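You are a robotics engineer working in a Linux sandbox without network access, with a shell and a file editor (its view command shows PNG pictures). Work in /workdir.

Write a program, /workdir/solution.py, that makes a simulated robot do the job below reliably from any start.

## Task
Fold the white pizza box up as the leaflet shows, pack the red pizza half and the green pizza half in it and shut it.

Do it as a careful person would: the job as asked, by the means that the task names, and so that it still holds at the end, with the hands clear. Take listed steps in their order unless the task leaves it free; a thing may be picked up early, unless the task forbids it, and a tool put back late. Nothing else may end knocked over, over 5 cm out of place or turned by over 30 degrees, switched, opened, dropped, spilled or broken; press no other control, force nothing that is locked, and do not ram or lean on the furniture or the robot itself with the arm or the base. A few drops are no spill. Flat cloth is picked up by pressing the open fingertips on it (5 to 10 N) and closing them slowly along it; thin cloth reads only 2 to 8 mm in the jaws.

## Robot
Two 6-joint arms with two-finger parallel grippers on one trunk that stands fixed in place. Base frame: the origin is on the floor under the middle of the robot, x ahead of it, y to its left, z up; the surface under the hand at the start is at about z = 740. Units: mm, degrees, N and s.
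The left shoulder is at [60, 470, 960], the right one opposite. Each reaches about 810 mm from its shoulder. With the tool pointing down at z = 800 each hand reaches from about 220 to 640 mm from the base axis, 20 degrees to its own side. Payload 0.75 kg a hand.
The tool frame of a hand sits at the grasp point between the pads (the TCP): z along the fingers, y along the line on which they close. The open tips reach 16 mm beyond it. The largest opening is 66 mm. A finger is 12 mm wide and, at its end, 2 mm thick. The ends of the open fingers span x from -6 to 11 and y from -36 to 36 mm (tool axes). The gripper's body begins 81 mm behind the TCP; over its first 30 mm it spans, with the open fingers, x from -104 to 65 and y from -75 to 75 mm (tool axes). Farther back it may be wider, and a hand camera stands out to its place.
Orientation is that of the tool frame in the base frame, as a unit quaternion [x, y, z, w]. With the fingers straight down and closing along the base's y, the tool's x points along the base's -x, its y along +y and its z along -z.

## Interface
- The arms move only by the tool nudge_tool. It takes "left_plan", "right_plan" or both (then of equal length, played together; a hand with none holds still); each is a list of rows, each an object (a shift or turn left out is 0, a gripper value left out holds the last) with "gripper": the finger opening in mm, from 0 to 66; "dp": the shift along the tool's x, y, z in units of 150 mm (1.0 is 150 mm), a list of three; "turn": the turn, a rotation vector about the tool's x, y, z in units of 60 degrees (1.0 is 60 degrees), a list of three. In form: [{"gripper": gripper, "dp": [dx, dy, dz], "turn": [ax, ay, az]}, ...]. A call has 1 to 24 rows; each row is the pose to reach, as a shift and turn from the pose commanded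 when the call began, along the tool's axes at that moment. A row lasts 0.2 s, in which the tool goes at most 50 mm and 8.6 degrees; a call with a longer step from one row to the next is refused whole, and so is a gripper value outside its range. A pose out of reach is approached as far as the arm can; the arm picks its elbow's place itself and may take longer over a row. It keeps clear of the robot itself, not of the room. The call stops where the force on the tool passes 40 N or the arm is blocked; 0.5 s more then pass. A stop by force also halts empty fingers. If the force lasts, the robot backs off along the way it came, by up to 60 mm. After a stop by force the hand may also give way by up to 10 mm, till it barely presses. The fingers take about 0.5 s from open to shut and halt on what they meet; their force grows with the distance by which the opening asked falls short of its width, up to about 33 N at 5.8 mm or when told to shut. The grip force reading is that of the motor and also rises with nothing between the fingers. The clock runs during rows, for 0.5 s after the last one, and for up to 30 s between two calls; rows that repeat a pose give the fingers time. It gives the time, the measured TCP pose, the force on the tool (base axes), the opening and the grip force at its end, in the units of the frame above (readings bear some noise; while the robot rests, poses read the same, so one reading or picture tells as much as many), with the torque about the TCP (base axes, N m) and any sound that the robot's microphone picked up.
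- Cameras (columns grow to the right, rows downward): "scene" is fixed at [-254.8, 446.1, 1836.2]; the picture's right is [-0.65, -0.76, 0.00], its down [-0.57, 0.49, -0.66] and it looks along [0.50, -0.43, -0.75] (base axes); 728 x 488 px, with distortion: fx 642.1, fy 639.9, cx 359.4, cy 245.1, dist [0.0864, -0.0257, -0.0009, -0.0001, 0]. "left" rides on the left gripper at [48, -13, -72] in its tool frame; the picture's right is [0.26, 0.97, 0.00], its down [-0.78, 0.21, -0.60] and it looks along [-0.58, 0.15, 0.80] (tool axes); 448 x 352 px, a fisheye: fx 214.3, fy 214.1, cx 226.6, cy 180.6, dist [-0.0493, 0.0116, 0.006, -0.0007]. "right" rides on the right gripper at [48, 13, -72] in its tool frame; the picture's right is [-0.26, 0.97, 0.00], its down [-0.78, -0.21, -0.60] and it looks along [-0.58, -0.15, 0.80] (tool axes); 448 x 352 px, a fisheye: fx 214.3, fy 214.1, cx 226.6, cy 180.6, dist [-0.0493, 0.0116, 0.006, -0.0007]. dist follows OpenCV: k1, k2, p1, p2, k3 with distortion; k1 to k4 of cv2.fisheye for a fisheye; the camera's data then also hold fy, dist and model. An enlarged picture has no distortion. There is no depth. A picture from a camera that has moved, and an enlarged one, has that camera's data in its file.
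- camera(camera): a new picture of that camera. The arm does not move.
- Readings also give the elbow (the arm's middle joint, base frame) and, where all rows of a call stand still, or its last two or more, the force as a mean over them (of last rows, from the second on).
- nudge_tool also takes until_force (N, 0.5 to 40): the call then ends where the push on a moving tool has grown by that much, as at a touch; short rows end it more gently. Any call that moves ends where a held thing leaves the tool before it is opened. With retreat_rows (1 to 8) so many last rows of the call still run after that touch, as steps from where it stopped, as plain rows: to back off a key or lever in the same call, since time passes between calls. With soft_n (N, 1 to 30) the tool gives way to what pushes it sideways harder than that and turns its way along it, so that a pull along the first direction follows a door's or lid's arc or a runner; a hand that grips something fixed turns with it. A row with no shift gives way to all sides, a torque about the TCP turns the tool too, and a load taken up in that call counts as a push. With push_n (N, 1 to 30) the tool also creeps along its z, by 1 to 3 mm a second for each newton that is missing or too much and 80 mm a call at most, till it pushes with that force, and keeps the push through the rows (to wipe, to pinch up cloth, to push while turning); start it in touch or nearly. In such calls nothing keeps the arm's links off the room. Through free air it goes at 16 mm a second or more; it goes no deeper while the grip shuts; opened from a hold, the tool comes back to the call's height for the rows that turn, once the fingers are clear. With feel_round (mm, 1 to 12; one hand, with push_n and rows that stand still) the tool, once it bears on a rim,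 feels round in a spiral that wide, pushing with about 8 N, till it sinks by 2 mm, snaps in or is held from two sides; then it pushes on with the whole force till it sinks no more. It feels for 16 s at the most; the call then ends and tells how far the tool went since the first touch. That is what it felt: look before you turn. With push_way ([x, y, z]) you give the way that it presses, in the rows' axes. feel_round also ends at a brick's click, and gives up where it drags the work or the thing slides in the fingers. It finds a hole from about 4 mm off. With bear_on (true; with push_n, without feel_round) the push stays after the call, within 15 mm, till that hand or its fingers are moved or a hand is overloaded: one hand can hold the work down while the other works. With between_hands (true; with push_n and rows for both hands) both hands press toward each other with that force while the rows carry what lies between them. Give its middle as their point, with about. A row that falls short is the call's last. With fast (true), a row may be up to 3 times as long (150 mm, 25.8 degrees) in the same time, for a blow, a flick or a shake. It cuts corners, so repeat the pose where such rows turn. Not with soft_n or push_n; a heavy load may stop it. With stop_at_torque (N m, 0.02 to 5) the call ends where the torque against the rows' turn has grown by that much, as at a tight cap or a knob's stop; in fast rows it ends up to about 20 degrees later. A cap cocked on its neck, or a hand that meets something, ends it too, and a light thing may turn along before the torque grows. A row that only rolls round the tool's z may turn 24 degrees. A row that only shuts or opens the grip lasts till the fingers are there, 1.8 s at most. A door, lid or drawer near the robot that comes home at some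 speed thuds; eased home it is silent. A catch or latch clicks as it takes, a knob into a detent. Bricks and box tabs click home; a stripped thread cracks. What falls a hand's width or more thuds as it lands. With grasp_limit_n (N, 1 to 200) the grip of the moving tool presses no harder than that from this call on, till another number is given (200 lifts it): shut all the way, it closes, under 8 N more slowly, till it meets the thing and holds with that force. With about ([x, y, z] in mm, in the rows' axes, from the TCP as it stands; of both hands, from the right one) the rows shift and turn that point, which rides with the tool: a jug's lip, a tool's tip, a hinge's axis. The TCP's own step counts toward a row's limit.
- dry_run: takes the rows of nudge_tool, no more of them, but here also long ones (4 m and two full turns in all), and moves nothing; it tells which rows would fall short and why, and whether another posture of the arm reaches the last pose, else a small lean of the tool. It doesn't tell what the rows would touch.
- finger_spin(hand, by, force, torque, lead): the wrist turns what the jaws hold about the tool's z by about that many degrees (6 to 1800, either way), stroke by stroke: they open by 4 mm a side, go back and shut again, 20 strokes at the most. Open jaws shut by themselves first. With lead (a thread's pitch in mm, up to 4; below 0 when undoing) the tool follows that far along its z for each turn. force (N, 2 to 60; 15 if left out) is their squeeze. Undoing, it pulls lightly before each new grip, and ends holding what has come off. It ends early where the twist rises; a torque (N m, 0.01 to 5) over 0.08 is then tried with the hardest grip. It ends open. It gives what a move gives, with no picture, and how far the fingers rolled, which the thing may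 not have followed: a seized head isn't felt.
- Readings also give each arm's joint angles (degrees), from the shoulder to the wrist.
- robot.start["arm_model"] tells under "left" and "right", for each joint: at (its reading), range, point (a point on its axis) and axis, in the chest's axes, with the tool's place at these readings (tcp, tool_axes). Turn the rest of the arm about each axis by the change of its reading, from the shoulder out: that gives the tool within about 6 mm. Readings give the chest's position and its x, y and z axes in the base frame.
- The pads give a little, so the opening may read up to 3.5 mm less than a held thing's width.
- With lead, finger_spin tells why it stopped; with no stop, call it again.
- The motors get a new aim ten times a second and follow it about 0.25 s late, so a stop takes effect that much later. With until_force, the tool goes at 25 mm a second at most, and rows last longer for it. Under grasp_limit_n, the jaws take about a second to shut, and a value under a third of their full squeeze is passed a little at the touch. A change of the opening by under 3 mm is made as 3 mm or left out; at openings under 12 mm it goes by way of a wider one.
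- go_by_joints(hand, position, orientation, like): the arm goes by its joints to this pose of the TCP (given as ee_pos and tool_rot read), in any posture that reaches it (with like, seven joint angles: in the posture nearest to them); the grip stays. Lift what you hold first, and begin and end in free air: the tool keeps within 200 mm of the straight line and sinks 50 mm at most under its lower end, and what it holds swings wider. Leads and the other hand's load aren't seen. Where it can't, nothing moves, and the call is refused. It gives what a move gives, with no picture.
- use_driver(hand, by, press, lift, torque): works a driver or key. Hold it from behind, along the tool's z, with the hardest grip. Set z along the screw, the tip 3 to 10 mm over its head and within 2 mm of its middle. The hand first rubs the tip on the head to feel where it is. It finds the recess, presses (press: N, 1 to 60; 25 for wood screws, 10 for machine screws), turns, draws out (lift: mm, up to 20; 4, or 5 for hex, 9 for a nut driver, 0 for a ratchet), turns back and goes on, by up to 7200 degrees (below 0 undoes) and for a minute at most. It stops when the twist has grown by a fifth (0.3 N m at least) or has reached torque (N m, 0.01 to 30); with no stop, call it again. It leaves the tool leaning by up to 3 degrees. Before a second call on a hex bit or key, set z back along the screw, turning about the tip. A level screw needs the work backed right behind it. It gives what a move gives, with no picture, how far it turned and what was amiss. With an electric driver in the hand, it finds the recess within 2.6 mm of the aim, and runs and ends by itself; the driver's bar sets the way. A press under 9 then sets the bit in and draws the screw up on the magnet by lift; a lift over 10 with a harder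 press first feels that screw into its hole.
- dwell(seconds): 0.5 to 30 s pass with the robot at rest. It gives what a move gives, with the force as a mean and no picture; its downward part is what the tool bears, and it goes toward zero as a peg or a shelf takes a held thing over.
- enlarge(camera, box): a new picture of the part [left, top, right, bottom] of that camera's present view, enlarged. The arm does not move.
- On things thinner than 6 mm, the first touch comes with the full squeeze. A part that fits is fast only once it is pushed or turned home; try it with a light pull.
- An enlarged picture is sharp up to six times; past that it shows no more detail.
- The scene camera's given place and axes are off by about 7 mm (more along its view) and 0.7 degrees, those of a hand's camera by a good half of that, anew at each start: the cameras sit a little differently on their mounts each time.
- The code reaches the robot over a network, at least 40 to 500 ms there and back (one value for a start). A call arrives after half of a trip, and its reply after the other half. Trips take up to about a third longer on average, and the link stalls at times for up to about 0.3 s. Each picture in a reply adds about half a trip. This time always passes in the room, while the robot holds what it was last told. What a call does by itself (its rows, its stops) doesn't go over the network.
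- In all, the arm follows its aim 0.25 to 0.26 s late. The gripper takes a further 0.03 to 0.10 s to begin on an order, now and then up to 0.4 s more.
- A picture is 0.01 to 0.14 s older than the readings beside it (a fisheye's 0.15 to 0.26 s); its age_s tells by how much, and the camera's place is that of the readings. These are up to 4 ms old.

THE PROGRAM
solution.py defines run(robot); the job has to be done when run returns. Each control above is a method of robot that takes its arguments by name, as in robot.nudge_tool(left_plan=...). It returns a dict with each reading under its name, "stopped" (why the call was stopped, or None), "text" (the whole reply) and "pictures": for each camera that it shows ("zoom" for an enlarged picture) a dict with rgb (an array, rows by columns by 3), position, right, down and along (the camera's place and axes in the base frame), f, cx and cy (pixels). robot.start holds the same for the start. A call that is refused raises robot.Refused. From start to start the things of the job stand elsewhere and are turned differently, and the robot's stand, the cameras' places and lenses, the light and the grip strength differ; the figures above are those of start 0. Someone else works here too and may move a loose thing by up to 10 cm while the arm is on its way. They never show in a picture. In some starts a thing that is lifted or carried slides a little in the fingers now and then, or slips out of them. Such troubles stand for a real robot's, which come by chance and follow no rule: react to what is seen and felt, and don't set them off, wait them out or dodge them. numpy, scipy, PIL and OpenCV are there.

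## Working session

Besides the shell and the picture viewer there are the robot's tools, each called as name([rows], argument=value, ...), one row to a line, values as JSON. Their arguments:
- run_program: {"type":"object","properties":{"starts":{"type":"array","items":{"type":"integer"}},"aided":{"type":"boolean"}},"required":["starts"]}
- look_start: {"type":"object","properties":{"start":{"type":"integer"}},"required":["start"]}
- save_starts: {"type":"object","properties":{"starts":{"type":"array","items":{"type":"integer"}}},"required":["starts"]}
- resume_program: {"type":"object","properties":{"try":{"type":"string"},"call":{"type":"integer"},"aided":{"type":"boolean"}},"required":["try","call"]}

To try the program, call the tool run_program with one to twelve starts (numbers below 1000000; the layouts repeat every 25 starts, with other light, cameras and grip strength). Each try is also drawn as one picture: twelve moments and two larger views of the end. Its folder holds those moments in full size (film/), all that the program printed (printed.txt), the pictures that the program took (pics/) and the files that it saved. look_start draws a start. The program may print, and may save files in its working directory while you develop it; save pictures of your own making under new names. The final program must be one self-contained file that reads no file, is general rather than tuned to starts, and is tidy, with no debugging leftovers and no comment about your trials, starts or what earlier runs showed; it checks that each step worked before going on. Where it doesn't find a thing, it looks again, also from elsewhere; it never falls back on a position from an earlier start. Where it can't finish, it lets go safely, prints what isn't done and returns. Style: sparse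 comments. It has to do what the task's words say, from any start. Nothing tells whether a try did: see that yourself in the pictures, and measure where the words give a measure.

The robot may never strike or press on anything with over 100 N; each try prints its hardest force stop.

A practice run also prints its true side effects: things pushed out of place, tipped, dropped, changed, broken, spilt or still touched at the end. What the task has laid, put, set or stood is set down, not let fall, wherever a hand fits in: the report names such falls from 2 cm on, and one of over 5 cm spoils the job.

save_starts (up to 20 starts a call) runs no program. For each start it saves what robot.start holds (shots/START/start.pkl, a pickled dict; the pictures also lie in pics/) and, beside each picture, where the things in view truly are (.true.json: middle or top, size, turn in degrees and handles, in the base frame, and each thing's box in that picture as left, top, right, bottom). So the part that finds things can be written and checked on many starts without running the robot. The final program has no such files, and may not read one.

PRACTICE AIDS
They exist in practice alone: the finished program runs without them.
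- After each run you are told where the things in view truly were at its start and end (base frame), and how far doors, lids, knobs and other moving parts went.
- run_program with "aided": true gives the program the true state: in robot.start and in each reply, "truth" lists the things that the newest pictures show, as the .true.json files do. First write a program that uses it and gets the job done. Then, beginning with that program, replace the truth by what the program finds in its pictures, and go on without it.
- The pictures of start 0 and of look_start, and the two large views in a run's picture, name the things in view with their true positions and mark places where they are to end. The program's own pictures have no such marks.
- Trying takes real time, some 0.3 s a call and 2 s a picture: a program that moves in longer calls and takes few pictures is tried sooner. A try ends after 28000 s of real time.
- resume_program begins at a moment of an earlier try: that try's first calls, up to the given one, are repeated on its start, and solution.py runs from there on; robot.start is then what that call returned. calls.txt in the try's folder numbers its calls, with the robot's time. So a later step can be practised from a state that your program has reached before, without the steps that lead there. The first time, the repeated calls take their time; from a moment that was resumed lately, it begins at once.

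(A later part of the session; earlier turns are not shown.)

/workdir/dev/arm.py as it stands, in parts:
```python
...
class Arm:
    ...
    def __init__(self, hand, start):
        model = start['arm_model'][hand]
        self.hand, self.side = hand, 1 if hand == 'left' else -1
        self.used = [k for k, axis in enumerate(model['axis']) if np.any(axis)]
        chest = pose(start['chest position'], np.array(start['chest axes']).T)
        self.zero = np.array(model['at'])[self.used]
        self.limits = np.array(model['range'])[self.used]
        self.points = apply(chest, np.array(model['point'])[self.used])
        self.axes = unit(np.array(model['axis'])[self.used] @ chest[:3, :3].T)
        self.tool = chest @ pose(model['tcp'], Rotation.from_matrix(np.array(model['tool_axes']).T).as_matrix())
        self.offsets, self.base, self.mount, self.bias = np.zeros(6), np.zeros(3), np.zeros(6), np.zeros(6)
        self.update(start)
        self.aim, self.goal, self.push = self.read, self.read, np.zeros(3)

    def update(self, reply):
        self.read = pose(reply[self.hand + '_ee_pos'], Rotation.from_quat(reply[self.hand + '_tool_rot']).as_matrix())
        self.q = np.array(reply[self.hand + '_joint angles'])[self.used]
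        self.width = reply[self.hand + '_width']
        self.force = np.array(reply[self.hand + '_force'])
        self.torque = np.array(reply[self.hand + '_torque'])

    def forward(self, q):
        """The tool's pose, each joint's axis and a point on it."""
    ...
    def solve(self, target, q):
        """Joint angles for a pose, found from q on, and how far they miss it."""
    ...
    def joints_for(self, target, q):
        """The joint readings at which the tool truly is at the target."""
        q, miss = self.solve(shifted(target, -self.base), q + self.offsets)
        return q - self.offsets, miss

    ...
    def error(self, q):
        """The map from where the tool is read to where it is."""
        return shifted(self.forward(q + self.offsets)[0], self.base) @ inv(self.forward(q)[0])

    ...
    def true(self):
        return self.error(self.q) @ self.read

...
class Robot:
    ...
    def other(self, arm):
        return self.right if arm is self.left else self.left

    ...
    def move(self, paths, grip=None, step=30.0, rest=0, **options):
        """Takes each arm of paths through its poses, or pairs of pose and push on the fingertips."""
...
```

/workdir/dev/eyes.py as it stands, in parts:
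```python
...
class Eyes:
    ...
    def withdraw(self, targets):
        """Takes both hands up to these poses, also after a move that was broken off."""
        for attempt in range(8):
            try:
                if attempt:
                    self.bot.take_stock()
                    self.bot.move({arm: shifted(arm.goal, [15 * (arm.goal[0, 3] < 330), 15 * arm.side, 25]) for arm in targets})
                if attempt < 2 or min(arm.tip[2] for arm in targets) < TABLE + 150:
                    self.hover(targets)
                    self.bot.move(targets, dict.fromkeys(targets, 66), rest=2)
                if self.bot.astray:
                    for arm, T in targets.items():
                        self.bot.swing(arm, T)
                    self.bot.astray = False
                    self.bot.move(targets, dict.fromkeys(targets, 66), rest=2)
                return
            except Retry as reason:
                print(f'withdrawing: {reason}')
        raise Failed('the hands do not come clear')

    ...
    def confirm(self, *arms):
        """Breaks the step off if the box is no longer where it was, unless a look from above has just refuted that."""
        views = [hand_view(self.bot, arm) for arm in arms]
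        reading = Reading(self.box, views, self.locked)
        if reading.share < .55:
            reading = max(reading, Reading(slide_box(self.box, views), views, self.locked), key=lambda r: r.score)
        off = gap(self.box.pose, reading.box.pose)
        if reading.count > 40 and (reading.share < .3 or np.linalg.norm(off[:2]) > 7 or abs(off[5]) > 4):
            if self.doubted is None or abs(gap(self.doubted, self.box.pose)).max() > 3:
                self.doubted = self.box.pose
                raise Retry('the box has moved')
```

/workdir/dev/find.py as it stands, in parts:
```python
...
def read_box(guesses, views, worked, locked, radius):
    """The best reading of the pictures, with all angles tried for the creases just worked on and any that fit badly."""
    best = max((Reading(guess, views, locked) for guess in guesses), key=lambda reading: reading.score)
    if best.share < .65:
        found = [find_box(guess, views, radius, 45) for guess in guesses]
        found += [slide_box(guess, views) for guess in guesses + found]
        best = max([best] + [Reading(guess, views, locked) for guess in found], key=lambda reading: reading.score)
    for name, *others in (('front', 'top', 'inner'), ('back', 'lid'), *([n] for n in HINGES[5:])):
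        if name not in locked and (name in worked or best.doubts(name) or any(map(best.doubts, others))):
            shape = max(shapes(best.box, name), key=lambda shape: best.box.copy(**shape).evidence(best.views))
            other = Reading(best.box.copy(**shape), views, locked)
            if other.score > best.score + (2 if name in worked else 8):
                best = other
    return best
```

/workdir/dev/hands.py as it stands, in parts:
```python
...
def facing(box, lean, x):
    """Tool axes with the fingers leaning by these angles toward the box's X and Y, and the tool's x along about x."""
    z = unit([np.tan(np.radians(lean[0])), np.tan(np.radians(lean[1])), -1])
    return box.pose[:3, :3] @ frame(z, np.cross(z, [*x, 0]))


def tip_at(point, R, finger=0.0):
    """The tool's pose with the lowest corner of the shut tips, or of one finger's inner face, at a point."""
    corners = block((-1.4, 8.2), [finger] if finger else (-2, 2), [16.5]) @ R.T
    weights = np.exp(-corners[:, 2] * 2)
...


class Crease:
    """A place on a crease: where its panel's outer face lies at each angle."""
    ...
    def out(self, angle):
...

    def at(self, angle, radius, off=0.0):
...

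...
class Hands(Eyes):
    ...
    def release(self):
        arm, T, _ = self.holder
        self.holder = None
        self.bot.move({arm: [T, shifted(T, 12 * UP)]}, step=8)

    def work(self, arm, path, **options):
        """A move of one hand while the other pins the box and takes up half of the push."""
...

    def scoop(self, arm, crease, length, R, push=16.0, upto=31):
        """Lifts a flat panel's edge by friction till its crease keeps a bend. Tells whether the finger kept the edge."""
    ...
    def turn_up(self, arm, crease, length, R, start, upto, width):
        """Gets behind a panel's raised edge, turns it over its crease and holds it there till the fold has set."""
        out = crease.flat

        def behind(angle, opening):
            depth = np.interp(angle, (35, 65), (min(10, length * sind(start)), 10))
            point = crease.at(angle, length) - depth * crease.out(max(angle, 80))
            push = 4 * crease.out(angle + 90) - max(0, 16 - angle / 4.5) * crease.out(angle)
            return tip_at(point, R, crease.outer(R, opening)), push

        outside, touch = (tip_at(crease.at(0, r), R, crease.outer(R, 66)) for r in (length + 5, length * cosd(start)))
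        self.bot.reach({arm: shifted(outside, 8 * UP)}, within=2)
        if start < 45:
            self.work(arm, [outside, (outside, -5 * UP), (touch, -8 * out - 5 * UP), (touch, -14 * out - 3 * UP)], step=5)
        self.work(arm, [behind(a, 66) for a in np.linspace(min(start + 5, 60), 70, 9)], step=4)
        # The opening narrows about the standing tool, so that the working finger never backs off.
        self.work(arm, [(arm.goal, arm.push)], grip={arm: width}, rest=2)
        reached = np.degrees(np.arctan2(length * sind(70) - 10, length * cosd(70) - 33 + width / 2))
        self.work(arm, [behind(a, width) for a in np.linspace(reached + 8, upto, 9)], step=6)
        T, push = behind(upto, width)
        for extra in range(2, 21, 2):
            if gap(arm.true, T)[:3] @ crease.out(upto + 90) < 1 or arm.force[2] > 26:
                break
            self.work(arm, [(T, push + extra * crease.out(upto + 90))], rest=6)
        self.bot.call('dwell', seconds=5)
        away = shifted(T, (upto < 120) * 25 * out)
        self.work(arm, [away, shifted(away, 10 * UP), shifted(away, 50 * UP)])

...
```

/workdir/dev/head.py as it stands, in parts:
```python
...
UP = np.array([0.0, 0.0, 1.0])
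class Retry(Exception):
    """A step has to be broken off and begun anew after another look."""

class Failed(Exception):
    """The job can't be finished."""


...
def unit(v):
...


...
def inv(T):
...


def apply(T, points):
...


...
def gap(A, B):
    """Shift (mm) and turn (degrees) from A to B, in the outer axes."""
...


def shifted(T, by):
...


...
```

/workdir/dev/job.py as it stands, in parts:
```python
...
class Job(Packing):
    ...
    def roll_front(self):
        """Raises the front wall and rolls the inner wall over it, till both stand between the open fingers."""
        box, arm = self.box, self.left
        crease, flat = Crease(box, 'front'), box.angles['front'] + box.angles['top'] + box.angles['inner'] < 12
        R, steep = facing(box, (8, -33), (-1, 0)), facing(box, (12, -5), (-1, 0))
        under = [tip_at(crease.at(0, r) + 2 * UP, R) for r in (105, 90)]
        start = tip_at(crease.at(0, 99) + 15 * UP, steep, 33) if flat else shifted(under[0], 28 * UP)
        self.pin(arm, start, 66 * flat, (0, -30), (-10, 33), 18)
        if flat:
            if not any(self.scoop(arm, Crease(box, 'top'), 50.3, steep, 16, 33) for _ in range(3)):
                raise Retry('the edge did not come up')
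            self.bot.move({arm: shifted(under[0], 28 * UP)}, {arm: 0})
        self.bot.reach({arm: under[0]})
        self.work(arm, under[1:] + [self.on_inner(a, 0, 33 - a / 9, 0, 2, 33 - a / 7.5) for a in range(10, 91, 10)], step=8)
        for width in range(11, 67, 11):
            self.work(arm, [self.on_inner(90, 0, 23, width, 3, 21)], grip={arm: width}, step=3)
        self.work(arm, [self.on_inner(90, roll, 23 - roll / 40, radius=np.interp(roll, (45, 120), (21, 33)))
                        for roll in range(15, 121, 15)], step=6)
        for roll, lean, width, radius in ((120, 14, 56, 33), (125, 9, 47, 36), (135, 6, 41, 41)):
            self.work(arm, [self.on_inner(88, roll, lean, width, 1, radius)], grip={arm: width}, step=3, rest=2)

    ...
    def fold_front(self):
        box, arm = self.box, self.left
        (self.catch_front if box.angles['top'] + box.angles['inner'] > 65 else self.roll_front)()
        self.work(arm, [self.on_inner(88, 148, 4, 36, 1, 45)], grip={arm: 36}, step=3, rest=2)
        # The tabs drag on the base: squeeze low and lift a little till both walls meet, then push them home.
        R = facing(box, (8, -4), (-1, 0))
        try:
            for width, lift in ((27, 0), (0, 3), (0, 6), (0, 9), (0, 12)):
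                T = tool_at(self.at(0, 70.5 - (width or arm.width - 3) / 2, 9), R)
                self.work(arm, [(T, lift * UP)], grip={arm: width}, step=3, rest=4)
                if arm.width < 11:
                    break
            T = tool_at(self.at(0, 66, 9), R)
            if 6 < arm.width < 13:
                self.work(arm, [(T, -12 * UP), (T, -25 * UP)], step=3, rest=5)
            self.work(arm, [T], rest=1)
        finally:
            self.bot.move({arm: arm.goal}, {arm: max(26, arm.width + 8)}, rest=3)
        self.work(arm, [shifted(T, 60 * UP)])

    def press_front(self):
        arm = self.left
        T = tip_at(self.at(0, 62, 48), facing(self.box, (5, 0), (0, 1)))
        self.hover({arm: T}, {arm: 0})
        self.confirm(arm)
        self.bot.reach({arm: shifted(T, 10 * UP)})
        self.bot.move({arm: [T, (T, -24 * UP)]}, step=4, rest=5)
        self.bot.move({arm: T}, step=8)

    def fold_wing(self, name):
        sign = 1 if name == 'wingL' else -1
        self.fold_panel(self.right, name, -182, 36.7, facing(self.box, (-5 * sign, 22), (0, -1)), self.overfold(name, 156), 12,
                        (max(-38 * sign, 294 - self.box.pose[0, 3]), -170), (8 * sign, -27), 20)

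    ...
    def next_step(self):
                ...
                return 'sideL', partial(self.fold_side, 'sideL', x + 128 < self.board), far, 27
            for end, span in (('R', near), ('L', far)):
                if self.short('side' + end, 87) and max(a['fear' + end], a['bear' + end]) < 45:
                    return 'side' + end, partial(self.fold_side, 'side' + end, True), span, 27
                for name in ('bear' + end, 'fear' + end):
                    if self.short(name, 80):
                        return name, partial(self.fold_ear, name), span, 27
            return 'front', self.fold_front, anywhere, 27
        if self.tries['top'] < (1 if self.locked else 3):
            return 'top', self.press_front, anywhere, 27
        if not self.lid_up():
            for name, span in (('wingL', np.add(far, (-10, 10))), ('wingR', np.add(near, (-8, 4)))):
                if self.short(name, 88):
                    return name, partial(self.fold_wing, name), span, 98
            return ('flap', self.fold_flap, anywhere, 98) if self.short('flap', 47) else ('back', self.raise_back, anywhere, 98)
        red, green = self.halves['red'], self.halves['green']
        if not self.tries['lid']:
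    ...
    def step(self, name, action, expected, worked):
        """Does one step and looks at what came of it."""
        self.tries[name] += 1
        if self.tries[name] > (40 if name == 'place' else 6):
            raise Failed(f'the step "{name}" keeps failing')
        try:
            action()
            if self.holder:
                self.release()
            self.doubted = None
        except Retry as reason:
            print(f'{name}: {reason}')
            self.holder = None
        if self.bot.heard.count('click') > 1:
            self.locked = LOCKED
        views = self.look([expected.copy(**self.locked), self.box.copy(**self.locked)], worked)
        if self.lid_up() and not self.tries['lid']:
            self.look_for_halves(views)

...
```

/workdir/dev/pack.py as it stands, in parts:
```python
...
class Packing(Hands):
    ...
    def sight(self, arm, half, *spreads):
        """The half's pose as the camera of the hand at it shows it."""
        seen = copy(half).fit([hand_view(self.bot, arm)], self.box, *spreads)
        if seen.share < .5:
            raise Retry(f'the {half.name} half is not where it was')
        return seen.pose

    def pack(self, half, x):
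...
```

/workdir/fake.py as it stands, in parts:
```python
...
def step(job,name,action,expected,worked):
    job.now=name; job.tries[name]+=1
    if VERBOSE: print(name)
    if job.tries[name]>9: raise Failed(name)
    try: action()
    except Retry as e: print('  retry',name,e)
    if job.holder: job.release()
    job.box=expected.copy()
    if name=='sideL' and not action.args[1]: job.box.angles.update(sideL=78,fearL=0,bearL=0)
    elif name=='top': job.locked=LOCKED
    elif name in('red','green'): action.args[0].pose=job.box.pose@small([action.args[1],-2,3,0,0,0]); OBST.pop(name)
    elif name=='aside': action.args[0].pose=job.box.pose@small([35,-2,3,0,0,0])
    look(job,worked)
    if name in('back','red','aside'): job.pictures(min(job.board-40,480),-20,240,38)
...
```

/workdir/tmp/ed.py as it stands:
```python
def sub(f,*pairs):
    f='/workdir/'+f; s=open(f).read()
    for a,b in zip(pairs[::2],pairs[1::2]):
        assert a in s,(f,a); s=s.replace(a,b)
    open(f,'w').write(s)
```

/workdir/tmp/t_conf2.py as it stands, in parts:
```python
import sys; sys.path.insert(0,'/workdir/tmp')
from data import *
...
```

```bash
cd /workdir && python3 - <<'EOF'
import sys; sys.path.insert(0,'/workdir/tmp')
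from ed import sub
sub('dev/head.py','''class Failed(Exception):''','''class Moved(Retry):
    """The work is no longer where it was seen."""


class Failed(Exception):''')
sub('dev/arm.py',
'''        self.update(start)
        self.aim, self.goal, self.push = self.read, self.read, np.zeros(3)
''','''        self.update(start)
        self.aim, self.goal, self.push, self.trim = self.read, self.read, np.zeros(3), np.zeros(3)
''',
"self.solve(shifted(target, -self.base), q + self.offsets)","self.solve(shifted(target, -self.base - self.trim), q + self.offsets)",
"return shifted(self.forward(q + self.offsets)[0], self.base) @","return shifted(self.forward(q + self.offsets)[0], self.base + self.trim) @")
sub('dev/eyes.py',
'''        """Breaks the step off if the box is no longer where it was, unless a look from above has just refuted that."""''',
'''        """Breaks the step off if the box has moved, unless a look from above has just refuted that.

        A single hand's close view also trims that hand's place, across its fingers, for the rest of the step.
        """''',
'''        if reading.share < .55:
''','''        if reading.share < .6:
''',
'''            if self.doubted is None or abs(gap(self.doubted, self.box.pose)).max() > 3:
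                self.doubted = self.box.pose
                raise Retry('the box has moved')
''','''            if self.doubted is None or abs(gap(self.doubted, self.box.pose)).max() > 7:
                self.doubted = self.box.pose
                raise Moved('the box has moved')
        elif len(arms) == 1 and reading.share > .45:
            arm, across = arms[0], unit(arms[0].true[:3, 1] * [1, 1, 0])
            arm.trim = arm.trim - (apply(reading.box.pose @ inv(self.box.pose), arm.tip) - arm.tip) @ across * across
''')
sub('dev/pack.py',"raise Retry(f'the {half.name} half is not where it was')","raise Moved(f'the {half.name} half is not where it was')")
sub('dev/hands.py',
'''        self.work(arm, [behind(a, width) for a in np.linspace(reached + 8, upto, 9)], step=6)
        T, push = behind(upto, width)
        for extra in range(2, 21, 2):
            if gap(arm.true, T)[:3] @ crease.out(upto + 90) < 1 or arm.force[2] > 26:
                break
            self.work(arm, [(T, push + extra * crease.out(upto + 90))], rest=6)
''','''        extra = np.zeros(3)
        for leg in np.split(np.linspace(reached + 8, upto, 9), 3):
            extra += np.clip(.5 * gap(arm.true, arm.goal)[:3] @ out, -2, 3) * out
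            self.work(arm, [(T, push + extra) for T, push in (behind(a, width) for a in leg)], step=6)
        T, push = arm.goal, arm.push
        for extra in range(2, 21, 2):
            if gap(arm.true, T)[:3] @ crease.out(upto + 90) < 1 or arm.force[2] > 26:
                break
            self.work(arm, [(T, push + extra * crease.out(upto + 90))], rest=6)
''')
sub('dev/job.py',
"self.scoop(arm, Crease(box, 'top'), 50.3, steep, 16, 33)","self.scoop(arm, Crease(box, 'top'), 50.3, steep, 16, 42)",
"for width, lift in ((27, 0), (0, 3), (0, 6), (0, 9), (0, 12)):","for width, lift in [(27, 0)] + [(0, lift) for lift in (3, 6, 9, 12, 12, 15, 15, 18)]:",
"-170), (8 * sign, -27), 20)","-170), (6 * sign, -32), 20)",
'''        self.tries[name] += 1
        if self.tries[name] > (40 if name == 'place' else 6):
            raise Failed(f'the step "{name}" keeps failing')
        try:
            action()
            if self.holder:
                self.release()
            self.doubted = None
        except Retry as reason:
            print(f'{name}: {reason}')
            self.holder = None
''','''        self.tries.update([name, 'all'])
        if self.tries[name] > (30 if name == 'place' else 6) or self.tries['all'] > 80:
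            raise Failed(f'the step "{name}" keeps failing')
        try:
            action()
            self.doubted = None
        except Retry as reason:
            print(f'{name}: {reason}')
            self.tries[name] -= isinstance(reason, Moved)
        with suppress(Retry):
            self.release()
''')
sub('dev/hands.py','''        arm, T, _ = self.holder
        self.holder = None
        self.bot.move({arm: [T, shifted(T, 12 * UP)]}, step=8)
''','''        """Ends a step: takes the pinning hand off the box."""
        holder, self.holder = self.holder, None
        self.left.trim = self.right.trim = np.zeros(3)
        if holder and holder[0].push.any():
            self.bot.move({holder[0]: [holder[1], shifted(holder[1], 12 * UP)]}, step=8)
''')
sub('dev/find.py',"if other.score > best.score + (2 if name in worked else 8):","if other.score > best.score + (40 if name == 'front' else 2 if name in worked else 8):")
sub('fake.py',"if job.holder: job.release()","job.release()")
EOF
./mk && python3 fake.py 19 10 | head -40
```

```text
layout 19
  ** fold_ear:1424 right q5 small
  ** fold_ear:1424 left q5 small
  ** fold_ear:1427 left q5 small
  ** turn_up:1200<fold_panel:1225<fold_wing:1501 gap 8 cam-f+
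layout 10
  ** fold_ear:1424 left q5 small
```

```bash
cd /workdir && python3 - <<'EOF'
import sys; sys.path.insert(0,'/workdir/tmp')
from ed import sub
sub('dev/hands.py','''        """Ends a step: takes the pinning hand off the box."""
        holder, self.holder = self.holder, None
        self.left.trim = self.right.trim = np.zeros(3)
        if holder and holder[0].push.any():
            self.bot.move({holder[0]: [holder[1], shifted(holder[1], 12 * UP)]}, step=8)
''','''        arm, self.holder = self.holder[0], None
        worker = self.bot.other(arm)
        self.bot.move({arm: [arm.goal, shifted(arm.goal, 12 * UP)], worker: worker.goal}, step=8)
''')
sub('dev/eyes.py','''        for attempt in range(8):
            try:
                if attempt:''','''        self.left.trim = self.right.trim = np.zeros(3)
        for attempt in range(8):
            try:
                if attempt:''')
sub('dev/job.py','''        with suppress(Retry):
            self.release()
''','''        if self.holder:
            with suppress(Retry):
                self.release()
''',
'''    def press_front(self):
        arm = self.left
        T = tip_at(self.at(0, 62, 48), facing(self.box, (5, 0), (0, 1)))
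''','''    def press_front(self):
        """Presses the wall's top down: in the middle, and over each tab if they have not both clicked."""
        arm, x = self.left, (-35, 0, 35)[self.tries['top'] % 3]
        T = tip_at(self.at(x, 62, 48), facing(self.box, (5, 0), (0, 1)))
''',"(1 if self.locked else 3)","(1 if self.locked else 4)")
sub('fake.py',"job.release()","if job.holder: job.release()")
EOF
./mk && python3 fake.py 3 19 | head -40
```

```text
layout 3
  ** fold_ear:1423 left q5 small
layout 19
  ** fold_ear:1423 right q5 small
  ** fold_ear:1423 left q5 small
  ** fold_ear:1426 left q5 small
  ** turn_up:1199<fold_panel:1224<fold_wing:1501 gap 8 cam-f+
```

run_program(starts=[219,200,201,202,204,207,208,212], aided=true)

```text
start 219: the program ran to its end; ended at 1292 s after 723 calls; force stops 2, the hardest at 44 N; side effects: none; picture: runs/068_start219/film.png
truly, at the start (base frame, mm): white pizza box middle [299.0, 118.0, 741.0], turned -170.0 degrees; red pizza half middle [545.0, 37.0, 756.0], turned 78.0 degrees; white pizza box inside top [299.0, 117.0, 743.0], turned -170.0 degrees; green pizza half middle [526.0, -51.0, 756.0], turned -102.0 degrees; white pizza box lid flap middle [344.0, -138.0, 741.0], turned to 0.0 degrees (shut 90.0, open 0.0); white pizza box lid middle [330.0, -57.0, 741.0], turned to -0.0 degrees (shut 90.0, open 0.0); white pizza box left front ear middle [380.0, 228.0, 741.0], turned to -0.0 degrees (shut 90.0, open 0.0); white pizza box right lid wing middle [243.0, -75.0, 741.0], turned to 0.0 degrees (shut 90.0, open 0.0); white pizza box left lid wing middle [418.0, -44.0, 741.0], turned to 0.0 degrees (shut 90.0, open 0.0); white pizza box inner wall middle [274.0, 259.0, 741.0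], turned to -0.0 degrees (shut 90.0, open 0.0); white pizza box wall top middle [278.0, 234.0, 741.0], turned to -0.0 degrees (shut 90.0, open 0.0); white pizza box front wall middle [283.0, 209.0, 741.0], turned to -0.0 degrees (shut 90.0, open 0.0); white pizza box left side middle [396.0, 136.0, 741.0], turned to -0.0 degrees (shut 90.0, open 0.0); white pizza box back wall middle [315.0, 28.0, 741.0], turned to -0.0 degrees (shut 90.0, open 0.0); white pizza box right back ear middle [217.0, 11.0, 741.0], turned to 0.0 degrees (shut 90.0, open 0.0); white pizza box left back ear middle [412.0, 46.0, 741.0], turned to 0.0 degrees (shut 90.0, open 0.0)
truly, at the end (base frame, mm): white pizza box middle [364.0, 33.0, 741.0], turned -179.0 degrees; red pizza half middle [545.0, 37.0, 756.0], turned 78.0 degrees; white pizza box inside top [364.0, 31.0, 743.0], turned -179.0 degrees; green pizza half middle [526.0, -51.0, 756.0], turned -102.0 degrees; white pizza box inner wall middle [361.0, 138.0, 780.0], turned to 63.4 degrees (shut 90.0, open 0.0); white pizza box right front ear middle [315.0, 98.0, 763.0], turned to 89.1 degrees (shut 90.0, open 0.0); white pizza box lid middle [368.0, -145.0, 742.0], turned to -1.2 degrees (shut 90.0, open 0.0); white pizza box right back ear middle [315.0, -34.0, 763.0], turned to 89.8 degrees (shut 90.0, open 0.0); white pizza box wall top middle [361.0, 147.0, 758.0], turned to 37.1 degrees (shut 90.0, open 0.0); white pizza box right lid wing middle [279.0, -150.0, 742.0], turned to 0.0 degrees (shut 90.0, open 0.0); white pizza box left front ear middle [410.0, 100.0, 764.0], turned to 89.0 degrees (shut 90.0, open 0.0); white pizza box right side middle [288.0, 31.0, 764.0], turned to 92.0 degrees (shut 90.0, open 0.0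); white pizza box front wall middle [362.0, 124.0, 748.0], turned to 17.8 degrees (shut 90.0, open 0.0); white pizza box lid flap middle [370.0, -227.0, 742.0], turned to 0.6 degrees (shut 90.0, open 0.0); white pizza box left back ear middle [416.0, -33.0, 764.0], turned to 87.0 degrees (shut 90.0, open 0.0); white pizza box back wall middle [366.0, -59.0, 742.0], turned to 1.0 degrees (shut 90.0, open 0.0)
truly, parts that move: white pizza box lid flap turns from 90 (shut) to 0 (open) degrees: 0 at the start, 0 to 0.8 on the way, 0.6 at the end; white pizza box lid turns from 90 (shut) to 0 (open) degrees: -0 at the start, -1.5 to 4.9 on the way, -1.2 at the end; white pizza box left front ear turns from 90 (shut) to 0 (open) degrees: -0 at the start, -74.6 to 153.5 on the way, 89 at the end; white pizza box right lid wing turns from 90 (shut) to 0 (open) degrees: 0 at the start, 0 to 0.1 on the way, 0 at the end; white pizza box left lid wing turns from 90 (shut) to 0 (open) degrees: 0 at the start, 0 to 0.1 on the way, 0 at the end; white pizza box inner wall turns from 90 (shut) to 0 (open) degrees: -0 at the start, -0 to 118.7 on the way, 63.4 at the end; white pizza box wall top turns from 90 (shut) to 0 (open) degrees: -0 at the start, -0 to 72.1 on the way, 37.1 at the end; white pizza box front wall turns from 90 (shut) to 0 (open) degrees: -0 at the start, -0 to 90.7 on the way, 17.8 at the end
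first [-9.  7.  1.] gauge [ 3. -2. -1.] box 300 115 9 near 370 board 464 (459)
5 place  [2. 9. 0.] ; 8 sideL =78 ; 10 place  ; 13 sideR =93 fearR=-36 bearR=-38 ; 16 bearR sideR=87 =93 ; 19 fearR =92 ; 21 place  ; 24 sideL =94 fearL=-41 bearL=-42 ; 27 bearL sideL=85 =90 ; 30 fearL =90 ; 32 place  ;    stop 308 fold_front:1478 row 5 (left hand): the held thing left the tool; the co
35 front =52 top=48 inner=55 c0  !inner:63>55; 38 front =38 top=59 inner=107 [-41.  43.  -3.] c0  !front:41>38 top:33>59 inner:68>107;    stop 365 carry:1260 row 1 (left hand): the force on the tool passed its lim
place: stopped in row 1 (left hand): the force on the tool passed its limit at 41 N (the readings are from after the stop); the commanded pose is now the measured one
40 place  [-39.  38.  -4.]  !top:41>57 inner:68>109;    stop 384 carry:1260 row 2 (left hand): the force on the tool passed its lim
place: stopped in row 2 (left hand): the force on the tool passed its limit at 44 N (the readings are from after the stop); the commanded pose is now the measured one
42 place  [-36.  30.  -4.]  !top:41>56 inner:68>110; 44 place  [-11.  -4. -12.]  !top:41>58 inner:68>111; 46 place  [-17. -17. -11.]  !top:41>55 inner:68>111; 48 place  [-15. -26. -10.]  !top:41>52 inner:68>110; 50 place  [-15. -48.  -9.]  !inner:68>109; 52 place top=27 inner=82 [-16. -61.  -9.]  !top:41>27 inner:68>82; 54 place  [-11. -62.  -4.]  !top:41>26 inner:68>79; 56 place front=38 [ -7. -25.  -4.]  !top:41>25 inner:68>79; 58 place front=26 [ -7. -43.  -3.]  !top:41>27 inner:68>80; 60 place top=18 inner=69 [ -4. -19.  -2.]  !top:33>18 inner:57>69; 62 place   !top:33>18 inner:57>68; 65 front =21 top=25 c0  !front:18>21 top:37>25 inner:64>73; 68 front =21 c0  !top:37>26 inner:63>72; 71 front =20 c0  !top:38>27 inner:64>71;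 74 front =20 c0  !top:37>28; 75 front  c0  !top:37>28; Giving up: the step "front" keeps failing.
Not done: folding the box, clicking the tabs home, packing the red half, packing the green half, shutting the box.

start 200: the program ran to its end; ended at 1319 s after 850 calls; force stops 11, the hardest at 47 N; side effects: none; picture: runs/068_start200/film.png
truly, at the start (base frame, mm): white pizza box middle [352.0, 75.0, 741.0], turned 160.0 degrees; red pizza half middle [593.0, -29.0, 756.0], turned 91.0 degrees; white pizza box inside top [351.0, 73.0, 743.0], turned 160.0 degrees; green pizza half middle [594.0, -119.0, 756.0], turned -89.0 degrees; white pizza box front wall middle [384.0, 160.0, 741.0], turned to -0.0 degrees (shut 90.0, open 0.0); white pizza box wall top middle [393.0, 185.0, 741.0], turned to -0.0 degrees (shut 90.0, open 0.0); white pizza box inner wall middle [402.0, 209.0, 741.0], turned to 0.0 degrees (shut 90.0, open 0.0); white pizza box right front ear middle [292.0, 197.0, 741.0], turned to -0.0 degrees (shut 90.0, open 0.0); white pizza box left front ear middle [478.0, 128.0, 741.0], turned to -0.0 degrees (shut 90.0, open 0.0); white pizza box right side middle [259.0, 109.0, 741.0], turned to -0.0 degrees (shut 90.0, open 0.0); white pizza box left lid wing middle [372.0, -126.0, 741.0], turned to 0.0 degrees (shut 90.0, open 0.0); white pizza box left side middle [445.0, 40.0, 741.0], turned to -0.0 degrees (shut 90.0, open 0.0); white pizza box lid middle [290.0, -92.0, 741.0], turned to -0.0 degrees (shut 90.0, open 0.0); white pizza box lid flap middle [261.0, -169.0, 741.0], turned to 0.0 degrees (shut 90.0, open 0.0); white pizza box left back ear middle [413.0, -45.0, 741.0], turned to 0.0 degrees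 (shut 90.0, open 0.0); white pizza box back wall middle [320.0, -11.0, 741.0], turned to -0.0 degrees (shut 90.0, open 0.0)
truly, at the end (base frame, mm): white pizza box middle [366.0, 30.0, 741.0], turned -179.0 degrees; red pizza half middle [593.0, -29.0, 756.0], turned 91.0 degrees; white pizza box inside top [366.0, 28.0, 743.0], turned -179.0 degrees; green pizza half middle [594.0, -119.0, 756.0], turned -89.0 degrees; white pizza box inner wall middle [365.0, 134.0, 778.0], turned to 75.2 degrees (shut 90.0, open 0.0); white pizza box right front ear middle [318.0, 95.0, 763.0], turned to 90.7 degrees (shut 90.0, open 0.0); white pizza box lid middle [368.0, -148.0, 745.0], turned to -1.5 degrees (shut 90.0, open 0.0); white pizza box right lid wing middle [279.0, -152.0, 746.0], turned to 0.1 degrees (shut 90.0, open 0.0); white pizza box right back ear middle [316.0, -36.0, 763.0], turned to 90.7 degrees (shut 90.0, open 0.0); white pizza box wall top middle [365.0, 145.0, 758.0], turned to 31.8 degrees (shut 90.0, open 0.0); white pizza box left front ear middle [413.0, 97.0, 764.0], turned to 89.5 degrees (shut 90.0, open 0.0); white pizza box lid flap middle [369.0, -230.0, 748.0], turned to 1.1 degrees (shut 90.0, open 0.0); white pizza box right side middle [290.0, 29.0, 764.0], turned to 92.0 degrees (shut 90.0, open 0.0); white pizza box front wall middle [365.0, 121.0, 748.0], turned to 17.4 degrees (shut 90.0, open 0.0); white pizza box back wall middle [367.0, -62.0, 743.0], turned to 2.9 degrees (shut 90.0, open 0.0); white pizza box left back ear middle [418.0, -36.0, 764.0], turned to 88.0 degrees (shut 90.0, open 0.0)
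truly, parts that move: white pizza box front wall turns from 90 (shut) to 0 (open) degrees: -0 at the start, -0 to 90.7 on the way, 17.4 at the end; white pizza box wall top turns from 90 (shut) to 0 (open) degrees: -0 at the start, -0 to 61.2 on the way, 31.8 at the end; white pizza box inner wall turns from 90 (shut) to 0 (open) degrees: 0 at the start, 0 to 127.3 on the way, 75.2 at the end; white pizza box right front ear turns from 90 (shut) to 0 (open) degrees: -0 at the start, -67.8 to 157.7 on the way, 90.7 at the end; white pizza box left front ear turns from 90 (shut) to 0 (open) degrees: -0 at the start, -74.6 to 153 on the way, 89.5 at the end; white pizza box right side turns from 90 (shut) to 0 (open) degrees: -0 at the start, -0 to 157.4 on the way, 92 at the end; white pizza box left lid wing turns from 90 (shut) to 0 (open) degrees: 0 at the start, 0 to 0 on the way, 0 at the end; white pizza box left side turns from 90 (shut) to 0 (open) degrees: -0 at the start, -0 to 159.5 on the way, 89.5 at the end
anded pose is now the measured one
55 place  [-39.  34.  -3.]  !top:32>55 inner:76>116;    stop 577 carry:1260 row 1 (left hand): the force on the tool passed its lim
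place: stopped in row 1 (left hand): the force on the tool passed its limit at 40 N (the readings are from after the stop); the commanded pose is now the measured one
57 place  [-37.  32.  -2.]  !top:32>55 inner:76>118;    stop 597 carry:1260 row 1 (left hand): the force on the tool passed its lim
place: stopped in row 1 (left hand): the force on the tool passed its limit at 47 N (the readings are from after the stop); the commanded pose is now the measured one
59 place  [-35.  28.  -2.]  !top:32>55 inner:76>118;    stop 618 carry:1260 row 1 (left hand): the force on the tool passed its lim
place: stopped in row 1 (left hand): the force on the tool passed its limit at 44 N (the readings are from after the stop); the commanded pose is now the measured one
61 place  [-32.  24.  -2.]  !top:32>51 inner:76>118;    stop 636 carry:1260 row 1 (left hand): the force on the tool passed its lim
place: stopped in row 1 (left hand): the force on the tool passed its limit at 42 N (the readings are from after the stop); the commanded pose is now the measured one
63 place  [-30.  21.  -2.]  !top:32>49 inner:76>119;    stop 654 carry:1260 row 1 (left hand): the force on the tool passed its lim
place: stopped in row 1 (left hand): the force on the tool passed its limit at 40 N (the readings are from after the stop); the commanded pose is now the measured one
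65 place  [-27.  17.  -2.]  !top:32>49 inner:76>121;    stop 672 carry:1260 row 1 (left hand): the force on the tool passed its lim
place: stopped in row 1 (left hand): the force on the tool passed its limit at 47 N (the readings are from after the stop); the commanded pose is now the measured one
67 place  [-26.  14.  -2.]  !top:32>50 inner:76>122; 69 place  [-10.   4. -11.]  !top:32>48 inner:76>122; 71 place  [-16.   4. -10.]  !top:32>48 inner:76>122; 73 place  [-11.  -2.  -9.]  !top:32>48 inner:76>121; 75 place  [-10. -15.  -7.]  !top:32>50 inner:76>120; 77 place  [-10. -26.  -5.]  !top:32>50 inner:76>118; 79 place  [ -9. -26.  -5.]  !top:32>47 inner:76>117; 81 place front=17 inner=55 [ -7. -34.  -4.]  !top:32>51 inner:75>55; 83 place   !top:32>50 inner:75>56; 84 front  c0  !top:32>50 inner:75>56; Giving up: the step "front" keeps failing.
Not done: folding the box, clicking the tabs home, packing the red half, packing the green half, shutting the box.

start 201: the program ran to its end; ended at 1055 s after 549 calls; force stops 0; side effects: none; picture: runs/068_start201/film.png
truly, at the start (base frame, mm): white pizza box middle [365.0, 110.0, 741.0], turned -169.0 degrees; red pizza half middle [598.0, 112.0, 756.0], turned 86.0 degrees; white pizza box inside top [366.0, 108.0, 743.0], turned -169.0 degrees; green pizza half middle [591.0, 22.0, 756.0], turned -94.0 degrees; white pizza box left front ear middle [444.0, 222.0, 741.0], turned to -0.0 degrees (shut 90.0, open 0.0); white pizza box right lid wing middle [314.0, -86.0, 741.0], turned to 0.0 degrees (shut 90.0, open 0.0); white pizza box inner wall middle [337.0, 250.0, 741.0], turned to 0.0 degrees (shut 90.0, open 0.0); white pizza box wall top middle [342.0, 225.0, 741.0], turned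 to -0.0 degrees (shut 90.0, open 0.0); white pizza box front wall middle [347.0, 199.0, 741.0], turned to -0.0 degrees (shut 90.0, open 0.0); white pizza box lid middle [401.0, -65.0, 741.0], turned to -0.0 degrees (shut 90.0, open 0.0); white pizza box lid flap middle [417.0, -145.0, 741.0], turned to 0.0 degrees (shut 90.0, open 0.0); white pizza box right back ear middle [287.0, 0.0, 741.0], turned to 0.0 degrees (shut 90.0, open 0.0); white pizza box left side middle [463.0, 129.0, 741.0], turned to -0.0 degrees (shut 90.0, open 0.0); white pizza box back wall middle [384.0, 20.0, 741.0], turned to -0.0 degrees (shut 90.0, open 0.0); white pizza box left lid wing middle [488.0, -50.0, 741.0], turned to 0.0 degrees (shut 90.0, open 0.0); white pizza box right front ear middle [250.0, 182.0, 741.0], turned to -0.0 degrees (shut 90.0, open 0.0)
truly, at the end (base frame, mm): white pizza box middle [324.0, 3.0, 741.0], turned 179.0 degrees; white pizza box inside top [324.0, 1.0, 743.0], turned 179.0 degrees; white pizza box wall top middle [325.0, 69.0, 787.0], turned to 87.0 degrees (shut 90.0, open 0.0); white pizza box right front ear middle [277.0, 70.0, 764.0], turned to 89.6 degrees (shut 90.0, open 0.0); white pizza box front wall middle [325.0, 72.0, 764.0], turned to 89.4 degrees (shut 90.0, open 0.0); white pizza box inner wall middle [325.0, 65.0, 765.0], turned to 92.1 degrees (shut 90.0, open 0.0); white pizza box lid middle [323.0, -4.0, 783.0], turned to 95.5 degrees (shut 90.0, open 0.0); white pizza box lid flap middle [324.0, 61.0, 762.0], turned to 84.1 degrees (shut 90.0, open 0.0); white pizza box right lid wing middle [252.0, -1.0, 766.0], turned to 90.0 degrees (shut 90.0, open 0.0); white pizza box right side middle [247.0, 4.0, 764.0], turned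 to 89.7 degrees (shut 90.0, open 0.0); white pizza box back wall middle [323.0, -67.0, 764.0], turned to 87.4 degrees (shut 90.0, open 0.0); white pizza box left lid wing middle [395.0, -3.0, 766.0], turned to 90.9 degrees (shut 90.0, open 0.0); white pizza box left side middle [400.0, 2.0, 764.0], turned to 89.7 degrees (shut 90.0, open 0.0); parasol canopy middle [398.0, -435.0, 760.0], turned -90.0 degrees; toy serving board middle [594.0, 66.0, 744.0], turned -94.0 degrees; parasol pole middle [543.0, -460.0, 806.0], turned -90.0 degrees
truly, parts that move: white pizza box left front ear turns from 90 (shut) to 0 (open) degrees: -0 at the start, -73.2 to 154.5 on the way, 89.6 at the end; white pizza box right lid wing turns from 90 (shut) to 0 (open) degrees: 0 at the start, 0 to 154 on the way, 90 at the end; white pizza box inner wall turns from 90 (shut) to 0 (open) degrees: 0 at the start, 0 to 107.2 on the way, 92.1 at the end; white pizza box wall top turns from 90 (shut) to 0 (open) degrees: -0 at the start, -0 to 90.1 on the way, 87 at the end; white pizza box front wall turns from 90 (shut) to 0 (open) degrees: -0 at the start, -0 to 90.4 on the way, 89.4 at the end; white pizza box lid turns from 90 (shut) to 0 (open) degrees: -0 at the start, -0.1 to 95.5 on the way, 95.5 at the end; white pizza box lid flap turns from 90 (shut) to 0 (open) degrees: 0 at the start, 0 to 96.4 on the way, 84.1 at the end; white pizza box right back ear turns from 90 (shut) to 0 (open) degrees: 0 at the start, -68.2 to 155.5 on the way, 89.7 at the end
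first [-14.   3.   1.] gauge [4. 6. 1.] box 368 116 12 near 368 board 536 (536)
5 place  [4. 9. 2.] ; 8 sideL =93 fearL=-40 bearL=-40 ; 10 place  ; 13 sideR =94 fearR=-37 bearR=-38 ; 16 bearR =93 ; 19 fearR =92 ; 22 bearL sideL=85 =90 ; 25 fearL =91 ; 28 front =91 top=91 inner=91 c0  !top:74>91 inner:105>91; 30 top =90 c2 ; 32 place  ; 35 wingL =92 [ 7. -5. -3.] ; 37 place  ; 40 wingR =92 ; 43 flap =54 ; 46 back =42 ; 48 place  s0.54 ; 51 red  s0.60 [ 4. -2. -1.] ; 53 aside  [34. -1. -0.] ; 56 green  s0.54 [34. -1.  0.] [ -35.   -5. -180.] ; 59 lid back=87 =97 flap=83 ; The box is folded, packed and shut.

start 202: the program ran to its end; ended at 1506 s after 806 calls; force stops 1, the hardest at 40 N; side effects: none; picture: runs/068_start202/film.png
truly, at the start (base frame, mm): white pizza box middle [411.0, 93.0, 741.0], turned 173.0 degrees; red pizza half middle [598.0, -167.0, 756.0], turned -90.0 degrees; white pizza box inside top [411.0, 91.0, 743.0], turned 173.0 degrees; green pizza half middle [597.0, -77.0, 756.0], turned 90.0 degrees; white pizza box lid flap middle [378.0, -165.0, 741.0], turned to 0.0 degrees (shut 90.0, open 0.0); white pizza box lid middle [389.0, -84.0, 741.0], turned to -0.0 degrees (shut 90.0, open 0.0); white pizza box left lid wing middle [476.0, -98.0, 741.0], turned to 0.0 degrees (shut 90.0, open 0.0); white pizza box right side middle [313.0, 105.0, 741.0], turned to -0.0 degrees (shut 90.0, open 0.0); white pizza box right lid wing middle [300.0, -76.0, 741.0], turned to 0.0 degrees (shut 90.0, open 0.0); white pizza box right front ear middle [325.0, 199.0, 741.0], turned to -0.0 degrees (shut 90.0, open 0.0); white pizza box back wall middle [400.0, 2.0, 741.0], turned to -0.0 degrees (shut 90.0, open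 0.0); white pizza box front wall middle [423.0, 184.0, 741.0], turned to -0.0 degrees (shut 90.0, open 0.0); white pizza box right back ear middle [302.0, 15.0, 741.0], turned to 0.0 degrees (shut 90.0, open 0.0); white pizza box wall top middle [426.0, 209.0, 741.0], turned to -0.0 degrees (shut 90.0, open 0.0); white pizza box left back ear middle [498.0, -10.0, 741.0], turned to 0.0 degrees (shut 90.0, open 0.0); white pizza box inner wall middle [429.0, 235.0, 741.0], turned to -0.0 degrees (shut 90.0, open 0.0)
truly, at the end (base frame, mm): white pizza box middle [338.0, 10.0, 741.0], turned 180.0 degrees; red pizza half middle [382.0, 11.0, 751.0], turned -3.0 degrees; white pizza box inside top [338.0, 8.0, 743.0], turned 180.0 degrees; green pizza half middle [306.0, 10.0, 751.0], turned -176.0 degrees; white pizza box lid flap middle [338.0, -50.0, 903.0], turned to 80.9 degrees (shut 90.0, open 0.0); white pizza box lid middle [337.0, -78.0, 840.0], turned to 48.0 degrees (shut 90.0, open 0.0); white pizza box right lid wing middle [266.0, -60.0, 840.0], turned to 90.1 degrees (shut 90.0, open 0.0); white pizza box left lid wing middle [410.0, -61.0, 840.0], turned to 88.1 degrees (shut 90.0, open 0.0); white pizza box wall top middle [339.0, 76.0, 787.0], turned to 89.5 degrees (shut 90.0, open 0.0); white pizza box front wall middle [339.0, 79.0, 764.0], turned to 89.4 degrees (shut 90.0, open 0.0); white pizza box inner wall middle [339.0, 72.0, 764.0], turned to 89.6 degrees (shut 90.0, open 0.0); white pizza box back wall middle [337.0, -74.0, 759.0], turned to 50.9 degrees (shut 90.0, open 0.0); white pizza box left back ear middle [389.0, -58.0, 764.0], turned to 87.3 degrees (shut 90.0, open 0.0); white pizza box right back ear middle [287.0, -55.0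, 763.0], turned to 91.4 degrees (shut 90.0, open 0.0); white pizza box right side middle [262.0, 10.0, 764.0], turned to 91.6 degrees (shut 90.0, open 0.0); white pizza box left side middle [415.0, 9.0, 764.0], turned to 90.3 degrees (shut 90.0, open 0.0)
truly, parts that move: white pizza box lid flap turns from 90 (shut) to 0 (open) degrees: 0 at the start, 0 to 144.6 on the way, 80.9 at the end; white pizza box lid turns from 90 (shut) to 0 (open) degrees: -0 at the start, -0.1 to 88.1 on the way, 48 at the end; white pizza box left lid wing turns from 90 (shut) to 0 (open) degrees: 0 at the start, 0 to 154.6 on the way, 88.1 at the end; white pizza box right side turns from 90 (shut) to 0 (open) degrees: -0 at the start, -0 to 155.7 on the way, 91.6 at the end; white pizza box right lid wing turns from 90 (shut) to 0 (open) degrees: 0 at the start, 0 to 154.2 on the way, 90.1 at the end; white pizza box right front ear turns from 90 (shut) to 0 (open) degrees: -0 at the start, -62.5 to 156.4 on the way, 89.6 at the end; white pizza box back wall turns from 90 (shut) to 0 (open) degrees: -0 at the start, -0.6 to 91.3 on the way, 50.9 at the end; white pizza box front wall turns from 90 (shut) to 0 (open) degrees: -0 at the start, -0 to 90.8 on the way, 89.4 at the end
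first [-6. -6. -1.] gauge [-4. -1.  0.] box 406 91 -7 near 370 board 532 (535)
5 place  [ 8. 11. -3.] ; 7 place  ; 10 sideL =94 fearL=-42 bearL=-42 ; 12 place  ; 15 sideR =93 fearR=-34 bearR=-36 ; 18 bearR =93 ; 21 fearR =91 ; 24 bearL sideL=83 =89 ; 27 fearL =90 ;    stop 277 fold_front:1478 row 4 (left hand): the held thing left the tool; the co
30 front =90 top=91 inner=91 fearL=84 fearR=83 c0  !top:78>91 inner:101>91; 32 top =90 fearR=90 c2 ; 34 place  ; 37 wingL =90 [ 5. -3. -2.] ; 39 place  ; 42 wingR =91 ; 45 flap =55 ; 48 back =41 lid=6 ; 50 place  ; 53 red  [ 4. -3. -0.] ; 55 aside  [37. -4. -0.] ; 58 green  [38. -4.  0.] [ -34.    0. -180.] ; 61 lid back=51 =49 flap=44 wingR=80 [2. 6. 0.]  !wingR:90>80; 64 lid =48 flap=54 wingR=89 [ 9. 87.  0.] ; 66 place wingR=81  !wingR:89>81; 69 lid =47 wingR=89 [ 8. 85.  1.] ; 71 place wingR=83 ;    stop 694 shut:1548 row 19 (right hand): the force on the tool passed its l
lid: stopped in row 19 (right hand): the force on the tool passed its limit at 40 N (the readings are from after the stop); the commanded pose is now the measured one
74 lid =49 wingL=32 [19. 13. 11.]  !bearL:102>85 wingL:88>32 wingR:87>79; 76 place   !wingL:88>32 wingR:87>76; 79 lid =50 flap=71 [ 7. 59.  5.]  !bearL:106>86 wingL:87>33 wingR:86>76; 81 place   !wingL:87>33 wingR:86>75; 84 lid =50 flap=80 [ 3. 48.  7.]  !bearL:103>85 wingL:88>34 wingR:90>75; 86 place   !wingL:88>34 wingR:90>76; 87 lid   !wingL:88>34 wingR:90>76; Giving up: the step "lid" keeps failing.
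Not done: shutting the box.

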